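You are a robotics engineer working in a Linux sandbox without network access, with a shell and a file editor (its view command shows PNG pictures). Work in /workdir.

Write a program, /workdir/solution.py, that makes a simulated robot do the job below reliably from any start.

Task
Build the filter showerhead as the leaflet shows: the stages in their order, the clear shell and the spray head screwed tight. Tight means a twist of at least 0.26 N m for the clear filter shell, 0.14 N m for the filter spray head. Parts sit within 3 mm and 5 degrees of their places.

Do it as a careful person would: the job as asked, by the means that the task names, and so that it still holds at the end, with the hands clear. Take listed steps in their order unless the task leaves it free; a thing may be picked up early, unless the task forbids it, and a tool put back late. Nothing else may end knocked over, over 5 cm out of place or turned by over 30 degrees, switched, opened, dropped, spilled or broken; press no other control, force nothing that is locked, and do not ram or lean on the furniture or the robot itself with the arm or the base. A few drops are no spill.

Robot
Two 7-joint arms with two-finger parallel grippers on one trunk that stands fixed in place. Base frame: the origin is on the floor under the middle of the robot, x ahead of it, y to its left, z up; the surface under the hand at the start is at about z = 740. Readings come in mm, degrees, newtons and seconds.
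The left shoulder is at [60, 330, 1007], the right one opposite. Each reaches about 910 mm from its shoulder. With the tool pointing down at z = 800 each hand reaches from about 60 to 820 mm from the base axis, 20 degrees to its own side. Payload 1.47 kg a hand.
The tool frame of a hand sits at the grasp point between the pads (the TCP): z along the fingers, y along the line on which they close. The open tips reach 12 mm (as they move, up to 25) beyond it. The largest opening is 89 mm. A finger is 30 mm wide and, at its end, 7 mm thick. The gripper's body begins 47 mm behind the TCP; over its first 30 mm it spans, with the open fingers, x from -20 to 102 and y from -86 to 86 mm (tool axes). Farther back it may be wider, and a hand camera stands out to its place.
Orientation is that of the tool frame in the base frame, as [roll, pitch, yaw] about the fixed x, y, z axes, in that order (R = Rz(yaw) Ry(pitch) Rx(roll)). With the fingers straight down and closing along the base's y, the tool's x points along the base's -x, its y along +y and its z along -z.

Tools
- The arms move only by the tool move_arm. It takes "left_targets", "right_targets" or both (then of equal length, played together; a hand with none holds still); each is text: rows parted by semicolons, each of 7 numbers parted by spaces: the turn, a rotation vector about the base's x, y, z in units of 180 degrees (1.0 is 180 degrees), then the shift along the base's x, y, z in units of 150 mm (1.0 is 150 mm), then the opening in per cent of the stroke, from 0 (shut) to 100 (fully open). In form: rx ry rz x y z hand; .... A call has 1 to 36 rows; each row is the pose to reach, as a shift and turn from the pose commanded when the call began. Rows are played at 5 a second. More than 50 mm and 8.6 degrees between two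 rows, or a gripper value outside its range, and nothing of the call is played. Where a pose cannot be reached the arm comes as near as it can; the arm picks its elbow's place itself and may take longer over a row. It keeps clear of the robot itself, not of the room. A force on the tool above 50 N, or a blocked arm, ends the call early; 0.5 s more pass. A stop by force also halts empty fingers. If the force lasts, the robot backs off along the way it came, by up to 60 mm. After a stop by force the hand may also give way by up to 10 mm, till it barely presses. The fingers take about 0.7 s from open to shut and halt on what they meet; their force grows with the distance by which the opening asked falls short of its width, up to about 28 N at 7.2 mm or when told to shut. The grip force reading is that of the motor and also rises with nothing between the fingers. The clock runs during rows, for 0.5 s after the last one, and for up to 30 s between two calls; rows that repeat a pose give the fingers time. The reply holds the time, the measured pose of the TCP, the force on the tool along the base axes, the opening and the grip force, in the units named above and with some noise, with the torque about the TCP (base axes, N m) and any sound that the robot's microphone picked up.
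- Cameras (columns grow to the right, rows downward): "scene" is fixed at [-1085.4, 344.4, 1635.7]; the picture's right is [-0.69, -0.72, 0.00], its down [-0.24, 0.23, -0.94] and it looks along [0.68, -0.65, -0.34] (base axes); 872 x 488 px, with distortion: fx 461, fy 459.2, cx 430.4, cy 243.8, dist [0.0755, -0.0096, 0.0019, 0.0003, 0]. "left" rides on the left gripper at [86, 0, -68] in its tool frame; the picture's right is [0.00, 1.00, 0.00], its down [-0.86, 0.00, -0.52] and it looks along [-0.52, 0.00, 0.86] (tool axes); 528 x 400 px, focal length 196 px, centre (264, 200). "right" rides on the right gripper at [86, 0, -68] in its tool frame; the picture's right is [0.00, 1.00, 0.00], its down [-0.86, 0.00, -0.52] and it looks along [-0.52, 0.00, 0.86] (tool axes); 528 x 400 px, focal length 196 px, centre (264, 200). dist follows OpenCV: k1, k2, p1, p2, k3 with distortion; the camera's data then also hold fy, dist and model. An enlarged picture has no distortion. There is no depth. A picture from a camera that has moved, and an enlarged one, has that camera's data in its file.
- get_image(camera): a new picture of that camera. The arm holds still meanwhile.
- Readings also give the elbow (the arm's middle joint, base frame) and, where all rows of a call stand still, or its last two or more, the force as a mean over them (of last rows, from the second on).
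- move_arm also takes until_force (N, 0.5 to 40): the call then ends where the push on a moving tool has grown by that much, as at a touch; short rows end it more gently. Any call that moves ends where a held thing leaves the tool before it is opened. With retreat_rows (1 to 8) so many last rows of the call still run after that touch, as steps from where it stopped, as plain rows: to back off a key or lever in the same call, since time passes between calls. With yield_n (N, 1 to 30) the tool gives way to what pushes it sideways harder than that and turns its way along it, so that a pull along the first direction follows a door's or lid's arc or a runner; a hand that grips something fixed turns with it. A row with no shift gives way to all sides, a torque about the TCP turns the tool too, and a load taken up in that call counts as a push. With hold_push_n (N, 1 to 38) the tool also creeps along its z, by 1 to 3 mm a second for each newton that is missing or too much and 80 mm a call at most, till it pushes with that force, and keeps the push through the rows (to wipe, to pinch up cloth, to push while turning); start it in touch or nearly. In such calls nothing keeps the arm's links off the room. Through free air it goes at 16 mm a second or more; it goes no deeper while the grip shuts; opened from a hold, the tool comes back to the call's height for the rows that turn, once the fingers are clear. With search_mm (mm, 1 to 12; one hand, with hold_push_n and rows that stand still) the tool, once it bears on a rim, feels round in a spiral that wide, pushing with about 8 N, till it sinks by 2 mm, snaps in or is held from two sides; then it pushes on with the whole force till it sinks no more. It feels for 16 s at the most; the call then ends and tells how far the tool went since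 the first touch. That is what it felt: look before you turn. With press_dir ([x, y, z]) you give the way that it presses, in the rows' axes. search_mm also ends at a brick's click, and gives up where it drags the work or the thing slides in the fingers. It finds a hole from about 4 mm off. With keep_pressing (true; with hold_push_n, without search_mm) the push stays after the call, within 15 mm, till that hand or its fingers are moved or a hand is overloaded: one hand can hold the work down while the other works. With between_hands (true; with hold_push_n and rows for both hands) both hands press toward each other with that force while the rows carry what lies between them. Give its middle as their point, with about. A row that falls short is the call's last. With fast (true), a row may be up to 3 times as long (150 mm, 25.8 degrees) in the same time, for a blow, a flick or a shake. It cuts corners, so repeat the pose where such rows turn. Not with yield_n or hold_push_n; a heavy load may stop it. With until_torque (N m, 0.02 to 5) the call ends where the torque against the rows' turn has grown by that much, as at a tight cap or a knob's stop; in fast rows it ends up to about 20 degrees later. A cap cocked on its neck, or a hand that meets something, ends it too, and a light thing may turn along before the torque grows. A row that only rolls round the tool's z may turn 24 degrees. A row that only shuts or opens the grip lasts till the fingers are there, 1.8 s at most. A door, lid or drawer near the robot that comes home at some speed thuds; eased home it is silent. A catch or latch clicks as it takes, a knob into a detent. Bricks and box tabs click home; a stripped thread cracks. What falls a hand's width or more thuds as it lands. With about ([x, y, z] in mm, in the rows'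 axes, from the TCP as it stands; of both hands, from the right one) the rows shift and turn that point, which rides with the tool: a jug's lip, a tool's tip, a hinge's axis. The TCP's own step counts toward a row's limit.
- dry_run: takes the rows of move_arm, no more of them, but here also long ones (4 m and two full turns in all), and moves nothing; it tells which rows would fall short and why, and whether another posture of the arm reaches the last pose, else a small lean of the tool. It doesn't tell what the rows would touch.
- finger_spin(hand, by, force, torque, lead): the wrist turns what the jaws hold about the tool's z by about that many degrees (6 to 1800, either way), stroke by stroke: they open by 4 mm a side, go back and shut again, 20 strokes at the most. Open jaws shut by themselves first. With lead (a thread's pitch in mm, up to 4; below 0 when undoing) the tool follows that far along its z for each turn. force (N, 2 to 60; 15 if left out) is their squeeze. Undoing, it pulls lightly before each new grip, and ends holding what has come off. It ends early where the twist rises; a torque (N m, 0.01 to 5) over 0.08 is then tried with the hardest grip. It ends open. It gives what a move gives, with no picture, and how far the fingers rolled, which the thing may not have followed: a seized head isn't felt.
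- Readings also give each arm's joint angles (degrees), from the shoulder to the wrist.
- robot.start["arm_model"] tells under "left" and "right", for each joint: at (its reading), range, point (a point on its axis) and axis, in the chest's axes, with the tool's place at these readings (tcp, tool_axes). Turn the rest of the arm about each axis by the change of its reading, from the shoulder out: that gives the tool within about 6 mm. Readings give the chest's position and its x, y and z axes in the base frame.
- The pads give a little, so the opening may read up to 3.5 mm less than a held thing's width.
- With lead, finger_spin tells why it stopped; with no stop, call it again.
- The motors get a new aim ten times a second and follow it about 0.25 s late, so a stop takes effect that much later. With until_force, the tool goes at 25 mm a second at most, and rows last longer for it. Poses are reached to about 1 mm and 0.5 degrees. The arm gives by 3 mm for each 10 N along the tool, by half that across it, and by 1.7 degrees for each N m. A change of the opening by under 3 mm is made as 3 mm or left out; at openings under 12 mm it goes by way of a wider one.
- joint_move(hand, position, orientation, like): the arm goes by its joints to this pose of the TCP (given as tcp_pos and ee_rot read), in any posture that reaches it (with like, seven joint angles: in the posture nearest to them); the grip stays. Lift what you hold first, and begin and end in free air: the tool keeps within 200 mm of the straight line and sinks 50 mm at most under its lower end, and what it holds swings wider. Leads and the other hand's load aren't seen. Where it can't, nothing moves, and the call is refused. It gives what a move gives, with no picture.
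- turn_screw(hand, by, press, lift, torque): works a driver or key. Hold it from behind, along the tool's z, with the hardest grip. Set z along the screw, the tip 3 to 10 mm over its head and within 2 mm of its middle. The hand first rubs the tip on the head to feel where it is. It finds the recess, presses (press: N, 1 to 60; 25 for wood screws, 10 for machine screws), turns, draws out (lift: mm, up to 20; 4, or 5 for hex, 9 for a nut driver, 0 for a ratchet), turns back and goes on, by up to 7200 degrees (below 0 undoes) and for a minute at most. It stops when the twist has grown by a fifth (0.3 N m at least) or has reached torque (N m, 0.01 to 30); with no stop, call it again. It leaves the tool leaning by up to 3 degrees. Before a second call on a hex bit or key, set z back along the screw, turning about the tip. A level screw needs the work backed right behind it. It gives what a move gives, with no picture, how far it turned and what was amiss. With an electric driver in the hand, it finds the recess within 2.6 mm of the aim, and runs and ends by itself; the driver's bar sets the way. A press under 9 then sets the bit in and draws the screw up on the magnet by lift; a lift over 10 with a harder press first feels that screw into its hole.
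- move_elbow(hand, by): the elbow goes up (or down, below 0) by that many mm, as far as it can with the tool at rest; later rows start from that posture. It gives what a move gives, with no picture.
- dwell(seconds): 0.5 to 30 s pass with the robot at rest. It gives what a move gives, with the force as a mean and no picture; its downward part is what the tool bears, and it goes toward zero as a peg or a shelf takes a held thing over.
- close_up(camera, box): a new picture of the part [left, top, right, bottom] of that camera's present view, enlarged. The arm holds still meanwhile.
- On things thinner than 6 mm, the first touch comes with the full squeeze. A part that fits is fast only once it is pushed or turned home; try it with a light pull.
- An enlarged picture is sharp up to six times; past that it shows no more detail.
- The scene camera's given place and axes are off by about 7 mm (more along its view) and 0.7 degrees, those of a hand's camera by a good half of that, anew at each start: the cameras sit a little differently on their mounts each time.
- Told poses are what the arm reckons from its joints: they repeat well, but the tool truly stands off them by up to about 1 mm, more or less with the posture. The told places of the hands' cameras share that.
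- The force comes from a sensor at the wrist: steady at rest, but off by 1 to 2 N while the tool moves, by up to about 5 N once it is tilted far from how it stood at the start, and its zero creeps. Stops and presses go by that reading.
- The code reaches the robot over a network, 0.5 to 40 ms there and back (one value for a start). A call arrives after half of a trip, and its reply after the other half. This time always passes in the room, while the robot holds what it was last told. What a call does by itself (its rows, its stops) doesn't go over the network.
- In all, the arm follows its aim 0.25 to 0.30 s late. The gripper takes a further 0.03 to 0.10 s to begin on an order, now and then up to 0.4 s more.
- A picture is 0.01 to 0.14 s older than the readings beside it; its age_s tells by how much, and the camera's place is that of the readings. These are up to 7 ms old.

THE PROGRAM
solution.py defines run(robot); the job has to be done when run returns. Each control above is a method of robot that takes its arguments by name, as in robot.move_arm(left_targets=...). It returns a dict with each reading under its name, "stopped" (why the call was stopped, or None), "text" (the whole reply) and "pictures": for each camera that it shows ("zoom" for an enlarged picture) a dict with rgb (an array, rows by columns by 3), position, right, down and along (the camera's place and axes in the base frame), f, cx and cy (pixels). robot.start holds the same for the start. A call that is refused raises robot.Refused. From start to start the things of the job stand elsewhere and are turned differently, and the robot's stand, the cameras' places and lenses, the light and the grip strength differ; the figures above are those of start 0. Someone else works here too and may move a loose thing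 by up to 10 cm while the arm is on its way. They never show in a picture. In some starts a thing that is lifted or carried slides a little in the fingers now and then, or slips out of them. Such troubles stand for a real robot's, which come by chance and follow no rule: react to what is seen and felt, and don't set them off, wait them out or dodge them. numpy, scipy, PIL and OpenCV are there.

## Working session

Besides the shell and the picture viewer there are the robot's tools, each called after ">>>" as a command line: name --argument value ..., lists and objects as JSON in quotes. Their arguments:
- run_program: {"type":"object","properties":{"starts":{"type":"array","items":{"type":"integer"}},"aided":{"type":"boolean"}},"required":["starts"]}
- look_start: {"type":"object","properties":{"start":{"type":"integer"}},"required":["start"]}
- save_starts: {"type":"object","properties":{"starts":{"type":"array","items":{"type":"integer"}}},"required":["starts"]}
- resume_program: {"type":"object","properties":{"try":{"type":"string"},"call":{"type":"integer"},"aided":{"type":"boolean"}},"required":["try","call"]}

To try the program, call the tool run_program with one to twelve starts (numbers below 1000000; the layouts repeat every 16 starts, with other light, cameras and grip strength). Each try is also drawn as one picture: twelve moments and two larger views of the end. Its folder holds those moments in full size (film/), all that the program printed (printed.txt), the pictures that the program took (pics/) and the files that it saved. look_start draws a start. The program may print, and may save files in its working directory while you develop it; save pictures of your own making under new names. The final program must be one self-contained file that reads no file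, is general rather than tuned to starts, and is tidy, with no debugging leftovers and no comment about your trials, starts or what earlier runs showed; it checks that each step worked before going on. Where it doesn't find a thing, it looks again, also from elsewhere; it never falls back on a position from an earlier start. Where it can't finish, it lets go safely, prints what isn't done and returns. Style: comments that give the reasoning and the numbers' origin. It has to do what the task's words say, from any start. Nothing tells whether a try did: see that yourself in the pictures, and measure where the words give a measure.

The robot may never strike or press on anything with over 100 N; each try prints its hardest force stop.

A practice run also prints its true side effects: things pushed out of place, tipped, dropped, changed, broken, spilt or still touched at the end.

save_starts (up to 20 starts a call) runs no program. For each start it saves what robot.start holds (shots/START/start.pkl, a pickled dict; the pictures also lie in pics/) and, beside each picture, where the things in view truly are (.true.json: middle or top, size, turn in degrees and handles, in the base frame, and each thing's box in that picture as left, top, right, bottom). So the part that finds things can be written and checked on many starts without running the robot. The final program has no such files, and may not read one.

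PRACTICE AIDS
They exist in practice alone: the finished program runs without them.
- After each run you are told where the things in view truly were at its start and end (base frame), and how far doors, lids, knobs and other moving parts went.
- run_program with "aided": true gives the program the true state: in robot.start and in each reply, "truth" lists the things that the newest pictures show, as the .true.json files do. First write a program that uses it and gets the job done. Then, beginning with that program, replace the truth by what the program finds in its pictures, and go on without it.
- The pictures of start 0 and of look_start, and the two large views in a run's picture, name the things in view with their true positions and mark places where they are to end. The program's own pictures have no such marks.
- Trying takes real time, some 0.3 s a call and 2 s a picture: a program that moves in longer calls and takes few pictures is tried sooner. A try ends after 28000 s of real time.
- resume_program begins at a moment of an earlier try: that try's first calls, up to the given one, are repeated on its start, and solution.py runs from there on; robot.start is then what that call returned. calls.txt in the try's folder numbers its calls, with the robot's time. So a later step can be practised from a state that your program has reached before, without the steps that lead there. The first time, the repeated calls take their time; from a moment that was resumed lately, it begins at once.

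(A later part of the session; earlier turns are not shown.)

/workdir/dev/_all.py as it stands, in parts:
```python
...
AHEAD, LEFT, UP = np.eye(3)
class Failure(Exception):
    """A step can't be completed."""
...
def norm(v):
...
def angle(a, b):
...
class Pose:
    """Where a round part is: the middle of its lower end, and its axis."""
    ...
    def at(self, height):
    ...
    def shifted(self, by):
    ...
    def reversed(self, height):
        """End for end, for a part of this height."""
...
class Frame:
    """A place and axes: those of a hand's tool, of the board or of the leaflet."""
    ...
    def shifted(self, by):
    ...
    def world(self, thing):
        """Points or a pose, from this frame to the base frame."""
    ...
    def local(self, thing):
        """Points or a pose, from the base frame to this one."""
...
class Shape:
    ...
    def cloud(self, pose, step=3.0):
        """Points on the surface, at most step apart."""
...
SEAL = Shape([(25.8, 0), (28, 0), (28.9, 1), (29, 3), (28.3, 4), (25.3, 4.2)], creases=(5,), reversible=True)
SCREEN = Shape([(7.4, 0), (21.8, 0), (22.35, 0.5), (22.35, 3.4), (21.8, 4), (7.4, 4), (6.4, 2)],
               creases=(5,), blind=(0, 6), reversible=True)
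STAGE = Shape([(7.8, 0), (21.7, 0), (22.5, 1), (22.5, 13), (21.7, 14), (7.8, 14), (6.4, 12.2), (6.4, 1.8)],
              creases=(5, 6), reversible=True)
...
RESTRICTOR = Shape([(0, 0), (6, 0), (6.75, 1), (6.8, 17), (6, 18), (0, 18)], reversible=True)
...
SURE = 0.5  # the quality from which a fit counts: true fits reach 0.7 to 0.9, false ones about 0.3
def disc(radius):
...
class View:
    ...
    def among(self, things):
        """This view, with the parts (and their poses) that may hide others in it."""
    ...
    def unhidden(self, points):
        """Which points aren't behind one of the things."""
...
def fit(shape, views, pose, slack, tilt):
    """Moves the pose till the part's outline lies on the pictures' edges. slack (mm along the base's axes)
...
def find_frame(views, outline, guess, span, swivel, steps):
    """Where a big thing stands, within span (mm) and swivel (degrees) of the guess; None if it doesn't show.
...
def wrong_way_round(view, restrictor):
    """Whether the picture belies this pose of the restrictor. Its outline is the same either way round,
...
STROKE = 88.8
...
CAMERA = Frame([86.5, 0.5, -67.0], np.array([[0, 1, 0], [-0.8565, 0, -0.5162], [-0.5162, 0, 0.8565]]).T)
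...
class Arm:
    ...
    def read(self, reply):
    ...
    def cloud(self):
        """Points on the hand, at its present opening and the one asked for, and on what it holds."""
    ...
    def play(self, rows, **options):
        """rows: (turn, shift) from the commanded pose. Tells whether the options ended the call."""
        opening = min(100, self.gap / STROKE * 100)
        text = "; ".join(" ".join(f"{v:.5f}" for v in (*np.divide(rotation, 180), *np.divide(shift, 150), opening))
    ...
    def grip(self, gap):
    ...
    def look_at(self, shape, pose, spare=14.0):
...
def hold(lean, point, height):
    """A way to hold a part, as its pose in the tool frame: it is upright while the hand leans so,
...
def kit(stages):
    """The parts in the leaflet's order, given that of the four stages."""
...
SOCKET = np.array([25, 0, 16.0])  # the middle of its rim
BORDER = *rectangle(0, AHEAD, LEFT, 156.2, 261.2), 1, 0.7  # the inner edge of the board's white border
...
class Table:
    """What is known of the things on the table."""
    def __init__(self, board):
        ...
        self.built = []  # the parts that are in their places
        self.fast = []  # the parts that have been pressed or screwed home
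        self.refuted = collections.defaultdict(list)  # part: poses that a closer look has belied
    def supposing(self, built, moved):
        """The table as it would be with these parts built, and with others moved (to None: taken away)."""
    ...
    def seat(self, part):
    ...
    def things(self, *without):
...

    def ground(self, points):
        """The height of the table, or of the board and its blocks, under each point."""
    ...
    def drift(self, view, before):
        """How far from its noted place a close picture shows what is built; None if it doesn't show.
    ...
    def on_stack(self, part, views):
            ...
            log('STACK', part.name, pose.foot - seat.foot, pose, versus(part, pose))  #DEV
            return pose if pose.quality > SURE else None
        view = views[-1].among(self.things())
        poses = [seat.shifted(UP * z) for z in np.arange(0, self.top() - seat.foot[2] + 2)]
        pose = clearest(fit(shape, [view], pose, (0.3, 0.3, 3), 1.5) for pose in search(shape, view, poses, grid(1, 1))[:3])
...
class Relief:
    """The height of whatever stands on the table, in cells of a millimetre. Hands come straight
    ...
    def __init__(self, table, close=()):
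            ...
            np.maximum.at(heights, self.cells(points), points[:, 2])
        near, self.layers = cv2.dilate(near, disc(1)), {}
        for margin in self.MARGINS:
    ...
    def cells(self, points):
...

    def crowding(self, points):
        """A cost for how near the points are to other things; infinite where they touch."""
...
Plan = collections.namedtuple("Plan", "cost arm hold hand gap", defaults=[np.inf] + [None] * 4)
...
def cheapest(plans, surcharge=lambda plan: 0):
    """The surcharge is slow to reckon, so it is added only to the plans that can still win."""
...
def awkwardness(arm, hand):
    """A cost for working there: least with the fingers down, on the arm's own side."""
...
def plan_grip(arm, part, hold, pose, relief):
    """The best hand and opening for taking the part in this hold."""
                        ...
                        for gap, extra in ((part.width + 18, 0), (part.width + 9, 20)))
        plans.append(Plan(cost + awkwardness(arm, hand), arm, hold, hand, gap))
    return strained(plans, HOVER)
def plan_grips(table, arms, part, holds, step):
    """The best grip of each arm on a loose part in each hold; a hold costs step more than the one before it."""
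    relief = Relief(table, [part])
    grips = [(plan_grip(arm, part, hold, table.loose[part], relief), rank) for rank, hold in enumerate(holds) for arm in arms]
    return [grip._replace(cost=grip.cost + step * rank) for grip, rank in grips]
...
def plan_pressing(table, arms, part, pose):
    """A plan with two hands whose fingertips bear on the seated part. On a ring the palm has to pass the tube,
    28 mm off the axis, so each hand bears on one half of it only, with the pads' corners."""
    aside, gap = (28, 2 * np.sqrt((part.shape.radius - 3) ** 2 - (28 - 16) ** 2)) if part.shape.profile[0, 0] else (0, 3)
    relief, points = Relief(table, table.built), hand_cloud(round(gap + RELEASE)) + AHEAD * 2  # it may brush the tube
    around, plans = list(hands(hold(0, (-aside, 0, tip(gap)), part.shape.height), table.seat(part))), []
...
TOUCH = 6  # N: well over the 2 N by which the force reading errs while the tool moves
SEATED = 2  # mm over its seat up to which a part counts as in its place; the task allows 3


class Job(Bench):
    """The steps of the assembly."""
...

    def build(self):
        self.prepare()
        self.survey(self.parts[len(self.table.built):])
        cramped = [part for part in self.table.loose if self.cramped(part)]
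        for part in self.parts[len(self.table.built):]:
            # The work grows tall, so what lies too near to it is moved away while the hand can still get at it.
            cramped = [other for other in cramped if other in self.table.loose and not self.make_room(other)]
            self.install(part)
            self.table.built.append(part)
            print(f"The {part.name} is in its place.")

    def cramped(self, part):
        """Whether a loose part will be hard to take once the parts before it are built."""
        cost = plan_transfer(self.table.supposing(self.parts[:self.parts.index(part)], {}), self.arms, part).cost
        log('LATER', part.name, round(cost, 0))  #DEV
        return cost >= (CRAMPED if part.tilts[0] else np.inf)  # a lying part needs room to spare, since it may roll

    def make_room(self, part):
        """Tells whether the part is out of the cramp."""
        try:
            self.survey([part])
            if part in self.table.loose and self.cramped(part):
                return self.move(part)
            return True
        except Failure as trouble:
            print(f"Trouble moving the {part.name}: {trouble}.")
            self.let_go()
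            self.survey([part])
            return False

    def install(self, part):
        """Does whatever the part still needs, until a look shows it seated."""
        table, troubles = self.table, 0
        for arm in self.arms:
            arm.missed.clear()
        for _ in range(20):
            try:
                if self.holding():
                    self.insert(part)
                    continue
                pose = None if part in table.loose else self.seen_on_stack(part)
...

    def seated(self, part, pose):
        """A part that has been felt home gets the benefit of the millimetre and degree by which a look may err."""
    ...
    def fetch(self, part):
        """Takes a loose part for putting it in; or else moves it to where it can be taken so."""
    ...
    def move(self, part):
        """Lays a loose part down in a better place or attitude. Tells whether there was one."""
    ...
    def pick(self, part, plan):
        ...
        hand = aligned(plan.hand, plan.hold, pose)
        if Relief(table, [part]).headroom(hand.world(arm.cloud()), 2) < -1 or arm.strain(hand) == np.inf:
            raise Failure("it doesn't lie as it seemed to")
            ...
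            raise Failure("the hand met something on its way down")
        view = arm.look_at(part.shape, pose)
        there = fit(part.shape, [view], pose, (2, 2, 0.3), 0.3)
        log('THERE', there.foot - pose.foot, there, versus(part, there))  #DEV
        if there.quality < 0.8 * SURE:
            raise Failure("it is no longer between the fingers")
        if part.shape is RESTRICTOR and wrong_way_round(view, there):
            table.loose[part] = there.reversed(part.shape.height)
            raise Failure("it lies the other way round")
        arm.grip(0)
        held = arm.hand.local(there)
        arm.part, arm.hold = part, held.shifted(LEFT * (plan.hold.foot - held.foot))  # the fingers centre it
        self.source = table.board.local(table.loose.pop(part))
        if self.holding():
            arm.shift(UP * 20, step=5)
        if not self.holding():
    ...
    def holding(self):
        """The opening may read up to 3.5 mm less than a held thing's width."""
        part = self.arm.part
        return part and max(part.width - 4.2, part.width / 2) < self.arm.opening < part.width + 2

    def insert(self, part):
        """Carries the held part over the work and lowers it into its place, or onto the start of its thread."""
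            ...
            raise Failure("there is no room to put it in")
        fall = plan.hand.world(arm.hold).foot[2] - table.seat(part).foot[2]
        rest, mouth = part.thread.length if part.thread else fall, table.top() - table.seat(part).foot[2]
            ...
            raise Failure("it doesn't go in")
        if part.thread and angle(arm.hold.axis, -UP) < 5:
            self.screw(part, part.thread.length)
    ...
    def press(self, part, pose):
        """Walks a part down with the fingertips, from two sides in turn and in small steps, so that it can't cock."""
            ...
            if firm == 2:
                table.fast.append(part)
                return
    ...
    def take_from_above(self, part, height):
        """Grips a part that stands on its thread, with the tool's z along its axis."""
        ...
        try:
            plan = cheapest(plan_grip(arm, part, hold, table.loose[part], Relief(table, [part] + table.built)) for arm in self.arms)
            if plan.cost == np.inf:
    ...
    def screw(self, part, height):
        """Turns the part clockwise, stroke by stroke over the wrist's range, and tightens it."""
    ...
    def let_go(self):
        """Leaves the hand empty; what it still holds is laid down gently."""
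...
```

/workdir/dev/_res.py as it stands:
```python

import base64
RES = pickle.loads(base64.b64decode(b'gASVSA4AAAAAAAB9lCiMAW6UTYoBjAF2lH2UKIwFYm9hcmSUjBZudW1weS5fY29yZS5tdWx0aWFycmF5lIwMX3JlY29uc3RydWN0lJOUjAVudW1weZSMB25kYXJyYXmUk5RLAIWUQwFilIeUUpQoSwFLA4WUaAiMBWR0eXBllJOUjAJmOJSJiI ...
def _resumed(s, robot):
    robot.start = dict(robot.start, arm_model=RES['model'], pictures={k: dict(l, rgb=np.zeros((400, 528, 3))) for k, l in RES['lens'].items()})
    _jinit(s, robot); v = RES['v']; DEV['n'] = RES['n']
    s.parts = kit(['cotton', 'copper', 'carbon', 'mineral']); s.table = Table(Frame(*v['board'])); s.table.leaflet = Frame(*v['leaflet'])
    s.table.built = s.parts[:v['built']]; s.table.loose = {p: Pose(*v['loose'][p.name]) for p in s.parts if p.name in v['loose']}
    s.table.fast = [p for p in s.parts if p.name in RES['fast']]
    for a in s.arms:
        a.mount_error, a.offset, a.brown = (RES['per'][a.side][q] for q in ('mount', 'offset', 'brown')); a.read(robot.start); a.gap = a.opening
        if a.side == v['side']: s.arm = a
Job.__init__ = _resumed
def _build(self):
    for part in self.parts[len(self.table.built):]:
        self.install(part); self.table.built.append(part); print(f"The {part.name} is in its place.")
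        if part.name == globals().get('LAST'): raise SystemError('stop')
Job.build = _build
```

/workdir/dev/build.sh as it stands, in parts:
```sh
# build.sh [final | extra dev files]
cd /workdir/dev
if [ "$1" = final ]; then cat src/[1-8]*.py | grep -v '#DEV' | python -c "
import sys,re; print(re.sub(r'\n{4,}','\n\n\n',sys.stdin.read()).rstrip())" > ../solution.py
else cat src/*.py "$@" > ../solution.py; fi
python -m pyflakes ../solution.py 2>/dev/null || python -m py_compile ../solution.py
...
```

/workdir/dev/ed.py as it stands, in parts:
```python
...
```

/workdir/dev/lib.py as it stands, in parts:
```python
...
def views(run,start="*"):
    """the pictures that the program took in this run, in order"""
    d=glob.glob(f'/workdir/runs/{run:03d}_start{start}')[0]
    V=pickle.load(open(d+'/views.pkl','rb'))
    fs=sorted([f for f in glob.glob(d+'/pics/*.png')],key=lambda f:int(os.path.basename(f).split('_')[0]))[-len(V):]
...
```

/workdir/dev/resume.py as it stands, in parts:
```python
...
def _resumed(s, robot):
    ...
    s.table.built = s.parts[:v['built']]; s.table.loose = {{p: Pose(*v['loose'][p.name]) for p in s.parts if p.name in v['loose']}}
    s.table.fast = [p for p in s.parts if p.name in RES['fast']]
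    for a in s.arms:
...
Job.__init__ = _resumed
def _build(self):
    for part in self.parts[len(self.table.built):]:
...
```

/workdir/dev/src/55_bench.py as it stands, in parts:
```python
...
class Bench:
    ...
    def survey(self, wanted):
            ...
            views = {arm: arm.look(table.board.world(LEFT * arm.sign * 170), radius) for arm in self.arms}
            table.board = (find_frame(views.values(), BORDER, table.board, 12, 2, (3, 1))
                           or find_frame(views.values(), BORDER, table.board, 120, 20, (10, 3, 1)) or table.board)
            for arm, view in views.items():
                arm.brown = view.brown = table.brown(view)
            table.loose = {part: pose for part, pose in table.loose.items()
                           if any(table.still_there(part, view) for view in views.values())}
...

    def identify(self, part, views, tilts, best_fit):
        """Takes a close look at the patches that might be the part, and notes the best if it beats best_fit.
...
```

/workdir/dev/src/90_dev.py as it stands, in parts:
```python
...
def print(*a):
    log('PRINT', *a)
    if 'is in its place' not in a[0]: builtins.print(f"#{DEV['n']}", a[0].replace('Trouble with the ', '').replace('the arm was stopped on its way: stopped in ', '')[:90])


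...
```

View /workdir/dev/a.png

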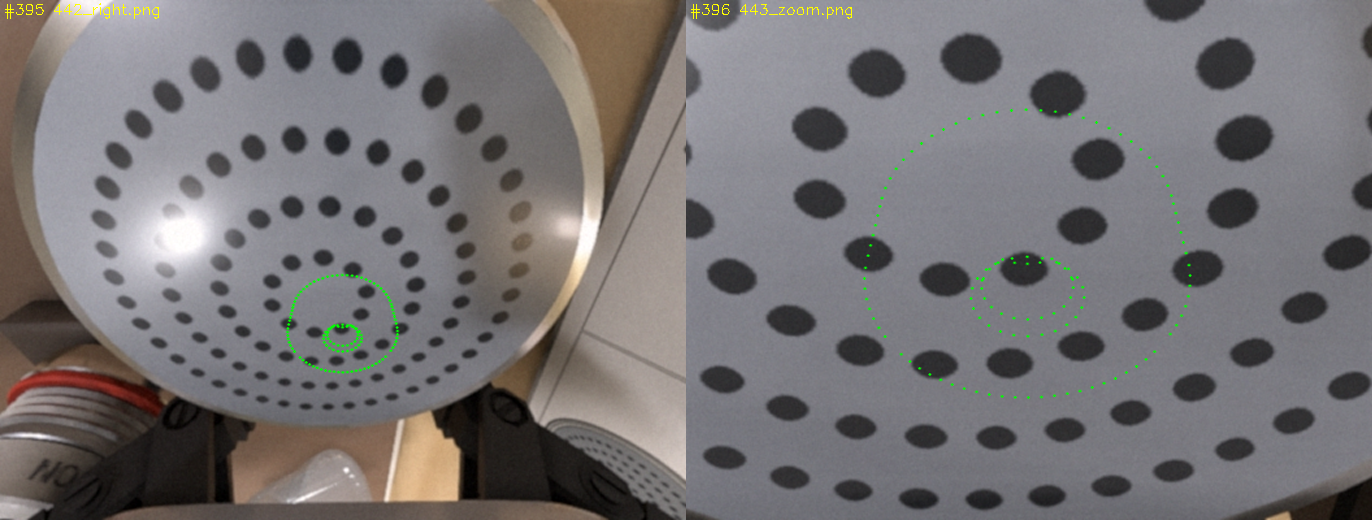

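```bash
cd /workdir; G='restrictor|PRESS|PUSHED' sh dev/k.sh 66 102 400 | grep -v still | head -30; echo; G='seal|PRESS|PUSHED' sh dev/k.sh 66 99 100 | grep -v still | head -50;  G='PRINT' sh dev/k.sh 66 99 100 | tail
```

```text
#523 PLAN restrictor right 36 hold [0. 0. 35.] ax[0. 0. -1.] q0.00 winding 150 gap 31.4
#525 INSPECT restrictor [438.5 -137.3 747.1] q0.85 -> [439. -137. 747.2] q0.88 ERR[0. -0. -0.8] true tilt 0
#532 PLACING restrictor 11 winding 90 fall 0.0
#536 HOLD restrictor [469.8 -39.5 912.3] q0.95 -> [470.4 -40.3 912.6] ax[0.01 0. 1. ] q0.91 ERR[0.5 -0.3 -0.4] true tilt 0
#537 CHAOS restrictor over
#539 PRINT Trouble with the restrictor: chaos.
#543 STACK restrictor [-0.75 -1. 2.61] [469.1 -40.9 887.7] ax[-0.01 -0. 1. ] q0.56 ERR[-0. 2.1 -0.3] true tilt 47
#543 PRESS right [195, 15]
#548 PRINT Trouble with the restrictor: the robot refused a move (-0.22523 is not a number from 0 to 100).
#549 PRINT Trouble with the restrictor: the robot refused a move (-0.22523 is not a number from 0 to 100).
#550 PRINT Trouble with the restrictor: the robot refused a move (-0.22523 is not a number from 0 to 100).
#551 PRINT Trouble with the restrictor: the robot refused a move (-0.22523 is not a number from 0 to 100).
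#552 PRINT Trouble with the restrictor: the robot refused a move (-0.22523 is not a number from 0 to 100).
#553 PRINT Trouble with the restrictor: the robot refused a move (-0.22523 is not a number from 0 to 100).
#554 PRINT Trouble with the restrictor: the robot refused a move (-0.22523 is not a number from 0 to 100).
#555 PRINT Trouble with the restrictor: the robot refused a move (-0.22523 is not a number from 0 to 100).
#555 PRINT Stopped: the restrictor can't be put in its place. Not in place: restrictor, spray head.

#139 PLAN seal right 124 hold [-13.8 26.8 21.8] ax[0.74 0. -0.67] q0.00 winding 75 gap 22
#141 INSPECT seal [405.3 139.5 754.5] q0.88 -> [405.7 139.8 755.2] q0.81 ERR[0.7 -0.2 0.3] true tilt 0
#149 PLACING seal 69 winding 90 fall 18.2
#150 PRINT Trouble with the seal: the arm was stopped on its way: the held thing left the tool; the commanded pose is now the measured one.
#154 STACK seal [-0.18 -1.27 0. ] [514. 13.5 777.7] q-0.10 ERR[106. -90.5 25.8] true tilt 9
#157 STACK seal [-0.2 -0.68 0. ] [514. 14.1 777.7] q-0.10 ERR[106. -89.9 25.8] true tilt 9
#159 STACK seal [-0.32 -0.66 0. ] [513.9 14.1 777.7] q-0.10 ERR[105.9 -89.9 25.8] true tilt 9
#164 candidate seal [408.9 105.6 754.7] q0.79 -> [408.7 104.7 751.7] ax[-0. -0.16 0.99] q0.82 ERR[0.7 0.3 -0.2] true tilt 9
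#166 PLAN seal left 108 hold [-13.8 26.8 21.8] ax[0.74 0. -0.67] q0.00 winding 90 gap 22
#168 INSPECT seal [408.7 104.7 751.7] ax[-0. -0.16 0.99] q0.82 -> [408.8 104.2 752.5] ax[0.04 -0.13 0.99] q0.84 ERR[0.9 -0. 0.6] true tilt 9
#174 PLACING seal 67 winding 90 fall 17.7
#178 HOLD seal [513.1 14.3 816.2] q0.79 -> [512.8 14.7 820.4] ax[0.02 -0.04 1. ] q0.89 ERR[-0.1 -0.3 1.5] true tilt 5
#179 CHAOS seal over
#181 PRINT Trouble with the seal: chaos.
#185 STACK seal [-2.83 5.26 -0. ] [510.3 19.2 777.7] ax[-0.01 -0.01 1. ] q-0.05 ERR[-1.7 12.2 -10.2] true tilt 25
#188 STACK seal [-2.01 1.23 3.87] [511.1 15.2 781.5] ax[0.26 -0.51 0.82] q0.05 ERR[-0.4 7.1 -6.7] true tilt 25
#190 STACK seal [-1.99 0.48 12.36] [511.1 14.4 790. ] ax[-0.1 -0.53 0.84] q0.45 ERR[-1.1 6.3 1.8] true tilt 25
#206 PRINT Trouble with the seal: it isn't in sight.
#208 STACK seal [-3.78 5.37 0. ] [510.3 19.3 777.7] ax[0.02 0.02 1. ] q-0.05 ERR[-1.6 12.4 -10.2] true tilt 25
#211 STACK seal [-3. 1.36 7.43] [511.1 15.3 785.1] ax[0.14 -0.49 0.86] q0.05 ERR[-0.6 7.3 -3.1] true tilt 25
#213 STACK seal [-3.02 0.54 12.52] [511.1 14.5 790.2] ax[-0.09 -0.52 0.85] q0.45 ERR[-1.1 6.4 2. ] true tilt 25
#232 PRINT Trouble with the seal: it isn't in sight.
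#234 STACK seal [-4.95 5.53 0. ] [510.1 19.5 777.7] ax[0.07 0.06 1. ] q-0.05 ERR[-1.7 12.6 -10.3] true tilt 25
#237 STACK seal [-4.19 1.45 7.73] [510.9 15.4 785.4] ax[0.17 -0.46 0.87] q0.05 ERR[-0.7 7.4 -2.8] true tilt 25
#239 STACK seal [-4.19 0.6 12.89] [510.9 14.6 790.5] ax[-0.08 -0.51 0.86] q0.45 ERR[-1.3 6.5 2.3] true tilt 25
#257 PRINT Trouble with the seal: it isn't in sight.
#259 STACK seal [0. 0. 0.] [515.1 14. 777.7] q-0.10 ERR[3.1 7. -10.2] true tilt 25
#262 STACK seal [-3.02 -2.48 0.03] [512.1 11.5 777.7] ax[0.32 -0.55 0.77] q0.00 ERR[0.8 3.3 -10.7] true tilt 25
#264 STACK seal [-3.5 -1.84 11.87] [511.6 12.1 789.5] ax[-0.12 -0.54 0.83] q0.40 ERR[-0.7 4. 1.3] true tilt 25
#282 PRINT Trouble with the seal: it isn't in sight.
#284 STACK seal [-5.11 5.32 0. ] [510. 19.3 777.7] ax[0.07 0.06 1. ] q-0.05 ERR[-1.9 12.4 -10.3] true tilt 25
#287 STACK seal [-4.18 1.11 7.78] [510.9 15.1 785.4] ax[0.17 -0.46 0.87] q0.05 ERR[-0.7 7.1 -2.7] true tilt 25
#289 STACK seal [-4.26 0.33 12.92] [510.8 14.3 790.6] ax[-0.08 -0.51 0.86] q0.45 ERR[-1.3 6.2 2.4] true tilt 25
#306 PRINT Trouble with the seal: it isn't in sight.
#308 STACK seal [-5.17 4.3 0. ] [509.9 19.2 777.7] ax[0.03 0.02 1. ] q-0.05 ERR[-2. 12.3 -10.2] true tilt 25
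#311 STACK seal [-4.24 0.22 7.53] [510.9 15.2 785.2] ax[0.14 -0.48 0.86] q0.05 ERR[-0.8 7.2 -3. ] true tilt 25
#313 STACK seal [-4.19 -0.59 12.55] [510.9 14.4 790.2] ax[-0.09 -0.52 0.85] q0.45 ERR[-1.3 6.3 2. ] true tilt 25
#332 PRINT Trouble with the seal: it isn't in sight.
#334 STACK seal [-4.76 5.6 0. ] [510.3 19.6 777.7] ax[0.08 0.07 0.99] q-0.05 ERR[-1.5 12.7 -10.3] true tilt 25
#337 STACK seal [-3.99 1.4 7.32] [511.1 15.3 785. ] ax[0.2 -0.45 0.87] q0.05 ERR[-0.5 7.4 -3.2] true tilt 25
#339 STACK seal [-4.03 0.57 13. ] [511.1 14.5 790.6] ax[-0.08 -0.5 0.86] q0.45 ERR[-1.1 6.5 2.5] true tilt 25
#355 PRINT Trouble with the seal: it isn't in sight.
#355 PRINT Stopped: the seal can't be put in its place. Not in place: seal, lower screen, cotton stage, copper stage, carbon stage, mineral stage, upper screen, shell, re
#150 PRINT Trouble with the seal: the arm was stopped on its way: the held thing left the tool; the commanded pose is now the measured one.
#181 PRINT Trouble with the seal: chaos.
#206 PRINT Trouble with the seal: it isn't in sight.
#232 PRINT Trouble with the seal: it isn't in sight.
#257 PRINT Trouble with the seal: it isn't in sight.
#282 PRINT Trouble with the seal: it isn't in sight.
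#306 PRINT Trouble with the seal: it isn't in sight.
#332 PRINT Trouble with the seal: it isn't in sight.
#355 PRINT Trouble with the seal: it isn't in sight.
#355 PRINT Stopped: the seal can't be put in its place. Not in place: seal, lower screen, cotton stage, copper stage, carbon stage, mineral stage, upper screen, shell, re
```

```bash
cd /workdir/dev; cp -r src src_066; sed -n 255,266p src/55_bench.py; cat > /tmp/e.py <<'E'
from ed import *
sub(J,'    def build(self):','    def cramped(','''    def build(self):
        self.prepare()
        table, effort, troubles = self.table, collections.Counter(), 0
        self.survey(self.parts[len(table.built):])
        cramped = [part for part in table.loose if self.cramped(part)]
        while len(table.built) < len(self.parts):
            part = self.parts[len(table.built)]
            effort[part] += 3 if troubles else 1
            if effort[part] > PATIENCE:
                raise Failure(f"the {part.name} can't be put in its place")
            try:
                if troubles == 1 and self.holding() is part:
                    self.survey([])  # the board or a neighbour may have been moved
                elif troubles:
                    self.let_go()
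                if effort[part] == 1:
                    for arm in self.arms:
                        arm.missed.clear()
                    # The work grows tall, so what lies too near to it is moved away while the hand can get at it.
                    cramped = [other for other in cramped if other not in table.built and not self.make_room(other)]
                self.advance(part)
                troubles = 0
            except Failure as trouble:
                print(f"Trouble with the {(self.arm.part or part).name}: {trouble}.")
                troubles += 1

    def advance(self, part):
        """Does the next thing that the part needs. It counts as built only once a look shows it seated."""
        table = self.table
        if self.holding():
            return self.insert(part)
        if part in table.loose:
            return self.fetch(part)
        pose = self.seen_on_stack(part)
        if pose and self.seated(part, pose):
            table.built.append(part)
            print(f"The {part.name} is in its place.")
        elif pose and part.thread:
            height = pose.foot[2] - table.seat(part).foot[2]
            self.take_from_above(part, height)
            self.screw(part, height)
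        elif pose and part.shape in (SEAL, SCREEN, STAGE):
            self.press(part, pose)
        else:
            self.look_round(part, (pose or table.seat(part).shifted(UP * 10)).at(part.shape.height / 2))
            self.seek(part)
            del table.built[-1:]  # its fall may have knocked the part before it off, so that one is checked again

''')
sub(J,'    def make_room(','    def seated(','''    def make_room(self, part):
        """Tells whether the part is out of the cramp."""
        self.seek(part)
        return not self.cramped(part) or self.move(part)

''')
rep(J,'''        self.survey([part])
        if part not in self.table.loose:
            raise Failure("it isn't in sight")
        plan =''','''        self.seek(part)
        plan =''')
rep(B,'''    def identify(self''','''    def seek(self, part):
        self.survey([part])
        if part not in self.table.loose:
            raise Failure(f"the {part.name} isn't in sight")

    def identify(self''')
rep(J,'''the task allows 3
''','''the task allows 3
PATIENCE = 40  # steps for one part, counting a failed one thrice; it takes three to five when all goes well
''')
rep(J,'''        """The opening may read up to 3.5 mm less than a held thing's width."""
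        part = self.arm.part
        return part and max(part.width - 4.2, part.width / 2) < self.arm.opening < part.width + 2''',
'''        """The part that the fingers still hold, if any. The opening may read up to 3.5 mm less than its width."""
        part = self.arm.part
        return part if part and max(part.width - 4.2, part.width / 2) < self.arm.opening < part.width + 2 else None''')
rep(A,'min(100, self.gap / STROKE * 100)','np.clip(self.gap / STROKE * 100, 0, 100)')
# board
rep(B,'''            table.board = (find_frame(views.values(), BORDER, table.board, 12, 2, (3, 1))
                           or find_frame(views.values(), BORDER, table.board, 120, 20, (10, 3, 1)) or table.board)
''','''            board = (find_frame(views.values(), BORDER, table.board, 12, 2, (3, 1))
                     or find_frame(views.values(), BORDER, table.board, 120, 20, (10, 3, 1)) or table.board)
            error = board.world(SOCKET) - table.board.world(SOCKET)  # up to 4 mm from this high; more is a true shift
            table.board = board.shifted(-error * (norm(error) < 4))
''')
rep(T,'self.fast = []  # the parts that have been pressed or screwed home','self.fast = set()  # the parts that the hand has felt come home')
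rep(J,'table.fast.append(part)','table.fast.add(part)')
rep(J,'''        self.source = table.board.local(table.loose.pop(part))
''','''        self.source = table.board.local(table.loose.pop(part))
        table.fast.discard(part)
''')
rep(J,'''        if part.thread and angle(arm.hold.axis, -UP) < 5:''','''        if not rest:
            table.fast.add(part)
        if part.thread and angle(arm.hold.axis, -UP) < 5:''')
rep(T,'''        view = views[-1].among(self.things())
        poses =''','''        drift = self.supposing(self.built + [part], {}).drift(views[-1], {}) if views[1:] else None
        if drift is not None:  # where the first look has failed, the board may have been nudged
            self.board, seat = self.board.shifted(drift * [1, 1, 0]), seat.shifted(drift * [1, 1, 0])
        view = views[-1].among(self.things())
        poses =''')
rep(T,'return pose if pose.quality > SURE else None\n        drift','return pose if pose.quality > SURE - 0.2 * (len(views) > 2) else None\n        drift')
rep(T,'''    def ground(self''','''    def touching(self, part):
        """A loose part, and what is built if it lies on that."""
        return [part] + (self.built if norm((self.loose[part].foot - self.seat(part).foot)[:2]) < 20 else [])

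    def ground(self''')
rep(L,'relief = Relief(table, [part])\n','relief = Relief(table, table.touching(part))\n')
rep(J,'Relief(table, [part]).headroom','Relief(table, table.touching(part)).headroom')
rep(J,"cheapest(plan_grip(arm, part, hold, table.loose[part], Relief(table, [part] + table.built)) for arm in self.arms)","cheapest(plan_grips(table, self.arms, part, [hold], 0))")
rep(L,'''    """A plan with two hands whose fingertips bear on the seated part. On a ring the palm has to pass the tube,
    28 mm off the axis, so each hand bears on one half of it only, with the pads' corners."""
    aside, gap = (28, 2 * np.sqrt((part.shape.radius - 3) ** 2 - (28 - 16) ** 2)) if part.shape.profile[0, 0] else (0, 3)
''','''    """A plan with two hands whose fingertips bear on a seated ring. The palm has to pass the tube,
    28 mm off the axis, so each hand bears on one half of the ring only, with the pads' corners."""
    aside = 28
    gap = 2 * np.sqrt((part.shape.radius - 3) ** 2 - (aside - 16) ** 2)
''')
# line of sight
rep(L,'near, self.layers = cv2.dilate(near, disc(1)), {}','near, self.others, self.layers = cv2.dilate(near, disc(1)), cv2.dilate(others, disc(5)), {}')
rep(L,'''    def crowding(self''','''    def screens(self, point, eye):
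        """Whether one of the other things stands in the line of sight."""
        line = np.linspace(point, eye, 50)
        return (line[:, 2] < self.others[self.cells(line)]).any()

    def crowding(self''')
rep(L,'''        plans.append(Plan(cost + awkwardness(arm, hand), arm, hold, hand, gap))''','''        cost += 60 * relief.screens(pose.at(part.shape.height / 2), hand.world(CAMERA.origin))
        plans.append(Plan(cost + awkwardness(arm, hand), arm, hold, hand, gap))''')
rep(J,'''        view = arm.look_at(part.shape, pose)
        there = fit(part.shape, [view], pose, (2, 2, 0.3), 0.3)
        log('THERE', there.foot - pose.foot, there, versus(part, there))  #DEV
        if there.quality < 0.8 * SURE:
            raise Failure("it is no longer between the fingers")
        if part.shape is RESTRICTOR and wrong_way_round(view, there):
            table.loose[part] = there.reversed(part.shape.height)
            raise Failure("it lies the other way round")
        arm.grip(0)
        held = arm.hand.local(there)
''','''        view = arm.look_at(part.shape, pose).among(table.things(part))
        if view.unhidden(part.shape.cloud(pose)).mean() > 0.7:
            pose = fit(part.shape, [view], pose, (2, 2, 0.3), 0.3)
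            log('THERE', pose.foot - table.loose[part].foot, pose, versus(part, pose))  #DEV
            if pose.quality < 0.8 * SURE:
                raise Failure("it is no longer between the fingers")
            if part.shape is RESTRICTOR and wrong_way_round(view, pose):
                table.loose[part] = pose.reversed(part.shape.height)
                raise Failure("it lies the other way round")
        arm.grip(0)
        held = arm.hand.local(pose)
''')
E
PYTHONPATH=. python /tmp/e.py; python - <<'E'
s=open('/workdir/dev/resume.py').read()
i=s.index('def _build'); j=s.index("''')",i)
s=s[:i]+'''Job.prepare = lambda s: None
_sv = Job.survey
def _first(s, w): Job.survey = _sv
Job.survey = _first
Job.cramped = lambda s, p: False
'''+s[j:]
s=s.replace("s.table.fast = [p for p in s.parts if p.name in RES['fast']]","s.table.fast = {{p for p in s.parts if p.name in RES['fast']}}")
open('/workdir/dev/resume.py','w').write(s)
s=open('/workdir/dev/src/90_dev.py').read()
s=s.replace("    log('PRINT', *a)\n","    log('PRINT', *a)\n    if a[0] == f\"The {globals().get('LAST')} is in its place.\": raise SystemError\n")
open('/workdir/dev/src/90_dev.py','w').write(s)
E
sh build.sh; grep -h "LOWERED" ../runs/063*/log.txt | awk '{print $3,$4}' | sort | uniq -c;  grep -h "PLACING" ../runs/063*/log.txt | awk '{print $3,$NF}' | sort | uniq -c | awk '{printf "%s %s %s; ", $1,$2,$3}'
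```

```text
                drift = None if found is None else found - socket
                log('LOCATE socket', socket, found)  #DEV
            if drift is not None:
                table.board = table.board.shifted(drift * [1, 1, 0])
                return
        raise Failure("the work isn't where it was")

    def check_hold(self):
        """Looks how the part sits in the fingers: it may have slid along the pads or pivoted between them."""
        arm, shape = self.arm, self.arm.part.shape
        expected, (x, y, z) = arm.hand.world(arm.hold), arm.hand.axes.T
        view = arm.look_at(shape, expected, 18)
unknown attrs: []
unused: [] []
     21 base short
     11 carbon stage
     11 copper stage
     11 cotton stage
     11 lower screen
     11 mineral stage
     11 restrictor short
     11 seal short
     11 shell short
     11 spray head
     11 upper screen
1 base -0.0; 10 base 0.0; 11 carbon 0.0; 1 copper -0.0; 10 copper 0.0; 1 cotton 0.0; 1 cotton 0.9; 1 cotton 1.1; 2 cotton 1.2; 3 cotton 1.7; 1 cotton 1.9; 2 cotton 2.2; 1 lower 10.6; 1 lower 10.7; 1 lower 11.1; 3 lower 11.3; 1 lower 11.4; 2 lower 11.5; 2 lower 11.9; 11 mineral 0.0; 11 restrictor 0.0; 1 seal 15.3; 1 seal 15.5; 1 seal 15.6; 1 seal 15.8; 1 seal 18.1; 1 seal 18.2; 1 seal 18.6; 1 seal 18.7; 1 seal 19.3; 1 seal 19.4; 1 seal 19.6; 1 shell -0.0; 10 shell 0.0; 12 spray 0.0; 1 upper 3.1; 1 upper 3.3; 2 upper 3.4; 2 upper 3.5; 2 upper 3.7; 1 upper 3.9; 1 upper 4.0; 1 upper 4.3; 
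```

```bash
cd /workdir/dev; cat > /tmp/e.py <<'E'
from ed import *
rep(J,"fall = plan.hand.world(arm.hold).foot[2] - table.seat(part).foot[2]","fall = round(plan.hand.world(arm.hold).foot[2] - table.seat(part).foot[2], 1)")
E
PYTHONPATH=. python /tmp/e.py
cat > resume.py <<'E'
"""resume.py run:start:call[:last part] ... [extra.py] : dev build that goes on from the state at the last picture up to any of these calls"""
import sys,pickle,base64,os,glob
S={}
for a in [a for a in sys.argv[1:] if ':' in a]:
    run,start,call=map(int,a.split(':')[:3]); d=f'/workdir/runs/{run:03d}_start{start}'
    V=[v for v in pickle.load(open(d+'/views.pkl','rb')) if v['n']<=call]; v=V[-1]
    per={side:[w for w in V if w['side']==side][-1] for side in ('left','right')}
    t=[float(l.split()[1]) for l in open(d+'/calls.txt') if l.split()[0]==str(call)][0]
    S[t]=dict(n=call,last=(a.split(':')+[''])[3].replace('_',' '),v={k:v[k] for k in ('board','leaflet','loose','built','side')},fast=v.get('fast',[]),per={k:{q:w[q] for q in ('mount','offset','brown')} for k,w in per.items()},model=V[0]['model'],lens=V[0]['lens'])
print(list(S))
open('/workdir/dev/_res.py','w').write(f'''
import base64
ALL = pickle.loads(base64.b64decode({base64.b64encode(pickle.dumps(S))!r}))
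def _resumed(s, robot):
    RES = ALL[min(ALL, key=lambda t: abs(t - robot.start['time_s']))]; globals()['LAST'] = RES['last']
    robot.start = dict(robot.start, arm_model=RES['model'], pictures={{k: dict(l, rgb=np.zeros((400, 528, 3))) for k, l in RES['lens'].items()}})
    _jinit(s, robot); v = RES['v']; DEV['n'] = RES['n']
    s.parts = kit(['cotton', 'copper', 'carbon', 'mineral']); s.table = Table(Frame(*v['board'])); s.table.leaflet = Frame(*v['leaflet'])
    s.table.built = s.parts[:v['built']]; s.table.loose = {{p: Pose(*v['loose'][p.name], .8) for p in s.parts if p.name in v['loose']}}
    s.table.fast = {{p for p in s.parts if p.name in RES['fast']}}
    for a in s.arms:
        a.mount_error, a.offset, a.brown = (RES['per'][a.side][q] for q in ('mount', 'offset', 'brown')); a.read(robot.start); a.gap = a.opening
        if a.side == v['side']: s.arm = a
Job.__init__ = _resumed
Job.prepare = lambda s: None
_sv = Job.survey
def _first(s, w): Job.survey = _sv
Job.survey = _first
Job.cramped = lambda s, p: False
''')
os.system('sh /workdir/dev/build.sh _res.py '+' '.join(a for a in sys.argv[1:] if ':' not in a))
E
python resume.py 66:106:84:base 66:102:541:restrictor 66:99:183:seal 66:100:585:restrictor 66:96:363:copper_stage
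```

```text
unknown attrs: []
unused: [] []
[134.1, 935.3, 302.4, 1132.1, 645.9]
```

>>> resume_program --try "066_start106" --call 84 --aided true

```text
start 106: the program ran to its end; ended at 209 s after 42 calls; force stops 0; side effects: none; picture: runs/068_start106/film.png
truly, at the start (base frame, mm): shower filter base middle [505.0, -43.0, 809.0], turned -83.0 degrees; filter housing seal middle [409.0, 185.0, 757.0], turned -90.0 degrees; steel filter screen middle [409.0, 275.0, 758.0], turned -90.0 degrees; cotton filter stage middle [485.0, -213.0, 753.0], turned 39.0 degrees; copper filter stage middle [624.0, 266.0, 755.0], turned -17.0 degrees; carbon filter stage middle [373.0, -79.0, 755.0], turned -25.0 degrees; mineral filter stage middle [499.0, 334.0, 753.0], turned 104.0 degrees; steel filter screen middle [409.0, -155.0, 758.0], turned -90.0 degrees; flow restrictor middle [396.0, -23.0, 757.0], turned 153.0 degrees; clear filter shell middle [627.0, 44.0, 776.0], turned 65.0 degrees; filter spray head middle [642.0, 363.0, 772.0], turned -166.0 degrees; brown work board middle [494.0, 60.0, 752.0], turned -90.0 degrees
truly, at the end (base frame, mm): shower filter base middle [519.0, 60.0, 809.0], turned -91.0 degrees; filter housing seal middle [409.0, 185.0, 757.0], turned -90.0 degrees; steel filter screen middle [409.0, 275.0, 758.0], turned -90.0 degrees; cotton filter stage middle [485.0, -213.0, 753.0], turned 39.0 degrees; copper filter stage middle [624.0, 266.0, 755.0], turned -17.0 degrees; carbon filter stage middle [373.0, -79.0, 755.0], turned -25.0 degrees; mineral filter stage middle [499.0, 334.0, 753.0], turned 104.0 degrees; steel filter screen middle [409.0, -155.0, 758.0], turned -90.0 degrees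; flow restrictor middle [396.0, -23.0, 757.0], turned 153.0 degrees; clear filter shell middle [625.0, 45.0, 776.0], turned 129.0 degrees; filter spray head middle [642.0, 363.0, 772.0], turned -166.0 degrees; brown work board middle [494.0, 60.0, 752.0], turned -90.0 degrees; shower filter leaflet middle [822.0, 73.0, 873.0], turned -91.0 degrees; purple work board middle [574.0, 50.0, 536.0], turned -90.0 degrees
126 calls 14 pictures 79 s, cpu 14
```

>>> resume_program --try "066_start99" --call 183 --aided true

```text
start 99: the program ran to its end; ended at 1047 s after 412 calls; force stops 0; side effects: none; picture: runs/069_start99/film.png
truly, at the start (base frame, mm): shower filter base middle [364.0, -72.0, 809.0], turned 13.0 degrees; filter housing seal middle [405.0, 140.0, 757.0], turned -91.0 degrees; steel filter screen middle [406.0, 230.0, 758.0], turned -90.0 degrees; cotton filter stage middle [623.0, -263.0, 752.0], turned -19.0 degrees; copper filter stage middle [633.0, -40.0, 755.0], turned 92.0 degrees; carbon filter stage middle [491.0, -67.0, 755.0], turned 36.0 degrees; mineral filter stage middle [516.0, 103.0, 755.0], turned -43.0 degrees; steel filter screen middle [402.0, -200.0, 758.0], turned -90.0 degrees; flow restrictor middle [337.0, 40.0, 757.0], turned -106.0 degrees; clear filter shell middle [624.0, -130.0, 776.0], turned 90.0 degrees; filter spray head middle [656.0, 297.0, 772.0], turned 175.0 degrees; brown work board middle [489.0, 14.0, 752.0], turned -90.0 degrees
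truly, at the end (base frame, mm): shower filter base middle [514.0, 14.0, 809.0], turned 27.0 degrees; filter housing seal middle [519.0, 4.0, 786.0], turned -137.0 degrees; steel filter screen middle [406.0, 230.0, 758.0], turned -90.0 degrees; cotton filter stage middle [623.0, -264.0, 752.0], turned -20.0 degrees; copper filter stage middle [633.0, -40.0, 755.0], turned 92.0 degrees; carbon filter stage middle [425.0, -42.0, 755.0], turned 38.0 degrees; mineral filter stage middle [516.0, 103.0, 755.0], turned -43.0 degrees; steel filter screen middle [402.0, -200.0, 758.0], turned -90.0 degrees; flow restrictor middle [337.0, 39.0, 757.0], turned -106.0 degrees; clear filter shell middle [609.0, -130.0, 776.0], turned 175.0 degrees; filter spray head middle [656.0, 297.0, 772.0], turned 175.0 degrees
truly, parts that move: heated towel rail switch slides from 0 (shut) to 13 (open) mm: 0 at the start, 0 to 0 on the way, 0 at the end
#549 seal: there is no room to take it.
#553 seal: there is no room to take it.
#557 seal: there is no room to take it.
#561 seal: there is no room to take it.
#565 seal: there is no room to take it.
#569 seal: there is no room to take it.
#573 seal: there is no room to take it.
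#577 seal: there is no room to take it.
#581 seal: there is no room to take it.
#585 seal: there is no room to take it.
#589 seal: there is no room to take it.
#593 seal: there is no room to take it.
#593 Stopped: the seal can't be put in its place. Not in place: seal, lower screen, cotton stag
595 calls 47 pictures 680 s, cpu 31
```

>>> resume_program --try "066_start102" --call 541 --aided true

```text
start 102: the program ran to its end; ended at 1572 s after 359 calls; force stops 0; side effects: none; picture: runs/070_start102/film.png
truly, at the start (base frame, mm): shower filter base middle [340.0, 6.0, 809.0], turned -81.0 degrees; filter housing seal middle [359.0, 85.0, 757.0], turned -90.0 degrees; steel filter screen middle [359.0, 175.0, 758.0], turned -90.0 degrees; cotton filter stage middle [578.0, -199.0, 755.0], turned -50.0 degrees; copper filter stage middle [507.0, 267.0, 747.0], turned 11.0 degrees; carbon filter stage middle [386.0, -134.0, 755.0], turned 153.0 degrees; mineral filter stage middle [477.0, 158.0, 755.0], turned 78.0 degrees; steel filter screen middle [359.0, -255.0, 758.0], turned -90.0 degrees; flow restrictor middle [438.0, -137.0, 757.0], turned -26.0 degrees; clear filter shell middle [566.0, -114.0, 776.0], turned -123.0 degrees; filter spray head middle [586.0, 222.0, 780.0], turned -98.0 degrees; brown work board middle [444.0, -40.0, 752.0], turned -90.0 degrees; shower filter leaflet middle [749.0, -10.0, 873.0], turned -93.0 degrees
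truly, at the end (base frame, mm): shower filter base middle [469.0, -40.0, 809.0], turned -33.0 degrees; filter housing seal middle [470.0, -41.0, 780.0], turned 150.0 degrees; steel filter screen middle [469.0, -40.0, 854.0], turned -94.0 degrees; cotton filter stage middle [470.0, -40.0, 803.0], turned -57.0 degrees; copper filter stage middle [470.0, -40.0, 817.0], turned 158.0 degrees; carbon filter stage middle [469.0, -40.0, 831.0], turned 90.0 degrees; mineral filter stage middle [469.0, -40.0, 845.0], turned 65.0 degrees; flow restrictor middle [469.0, -43.0, 897.0], turned 22.0 degrees; clear filter shell middle [469.0, -40.0, 837.0], turned 65.0 degrees; filter spray head middle [587.0, 222.0, 780.0], turned -98.0 degrees
truly, parts that move: heated towel rail switch slides from 0 (shut) to 13 (open) mm: 0 at the start, 0 to 0 on the way, 0 at the end
#571 restrictor: the restrictor isn't in sight.
#596 restrictor: the restrictor isn't in sight.
#621 restrictor: the restrictor isn't in sight.
#646 restrictor: the restrictor isn't in sight.
#671 restrictor: the restrictor isn't in sight.
#696 restrictor: the restrictor isn't in sight.
#721 restrictor: the restrictor isn't in sight.
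#746 restrictor: the restrictor isn't in sight.
#771 restrictor: the restrictor isn't in sight.
#796 restrictor: the restrictor isn't in sight.
#821 restrictor: the restrictor isn't in sight.
#847 restrictor: the restrictor isn't in sight.
#872 restrictor: the restrictor isn't in sight.
#897 restrictor: the restrictor isn't in sight.
#897 Stopped: the restrictor can't be put in its place. Not in place: restrictor, spray head.
900 calls 170 pictures 643 s, cpu 179
```

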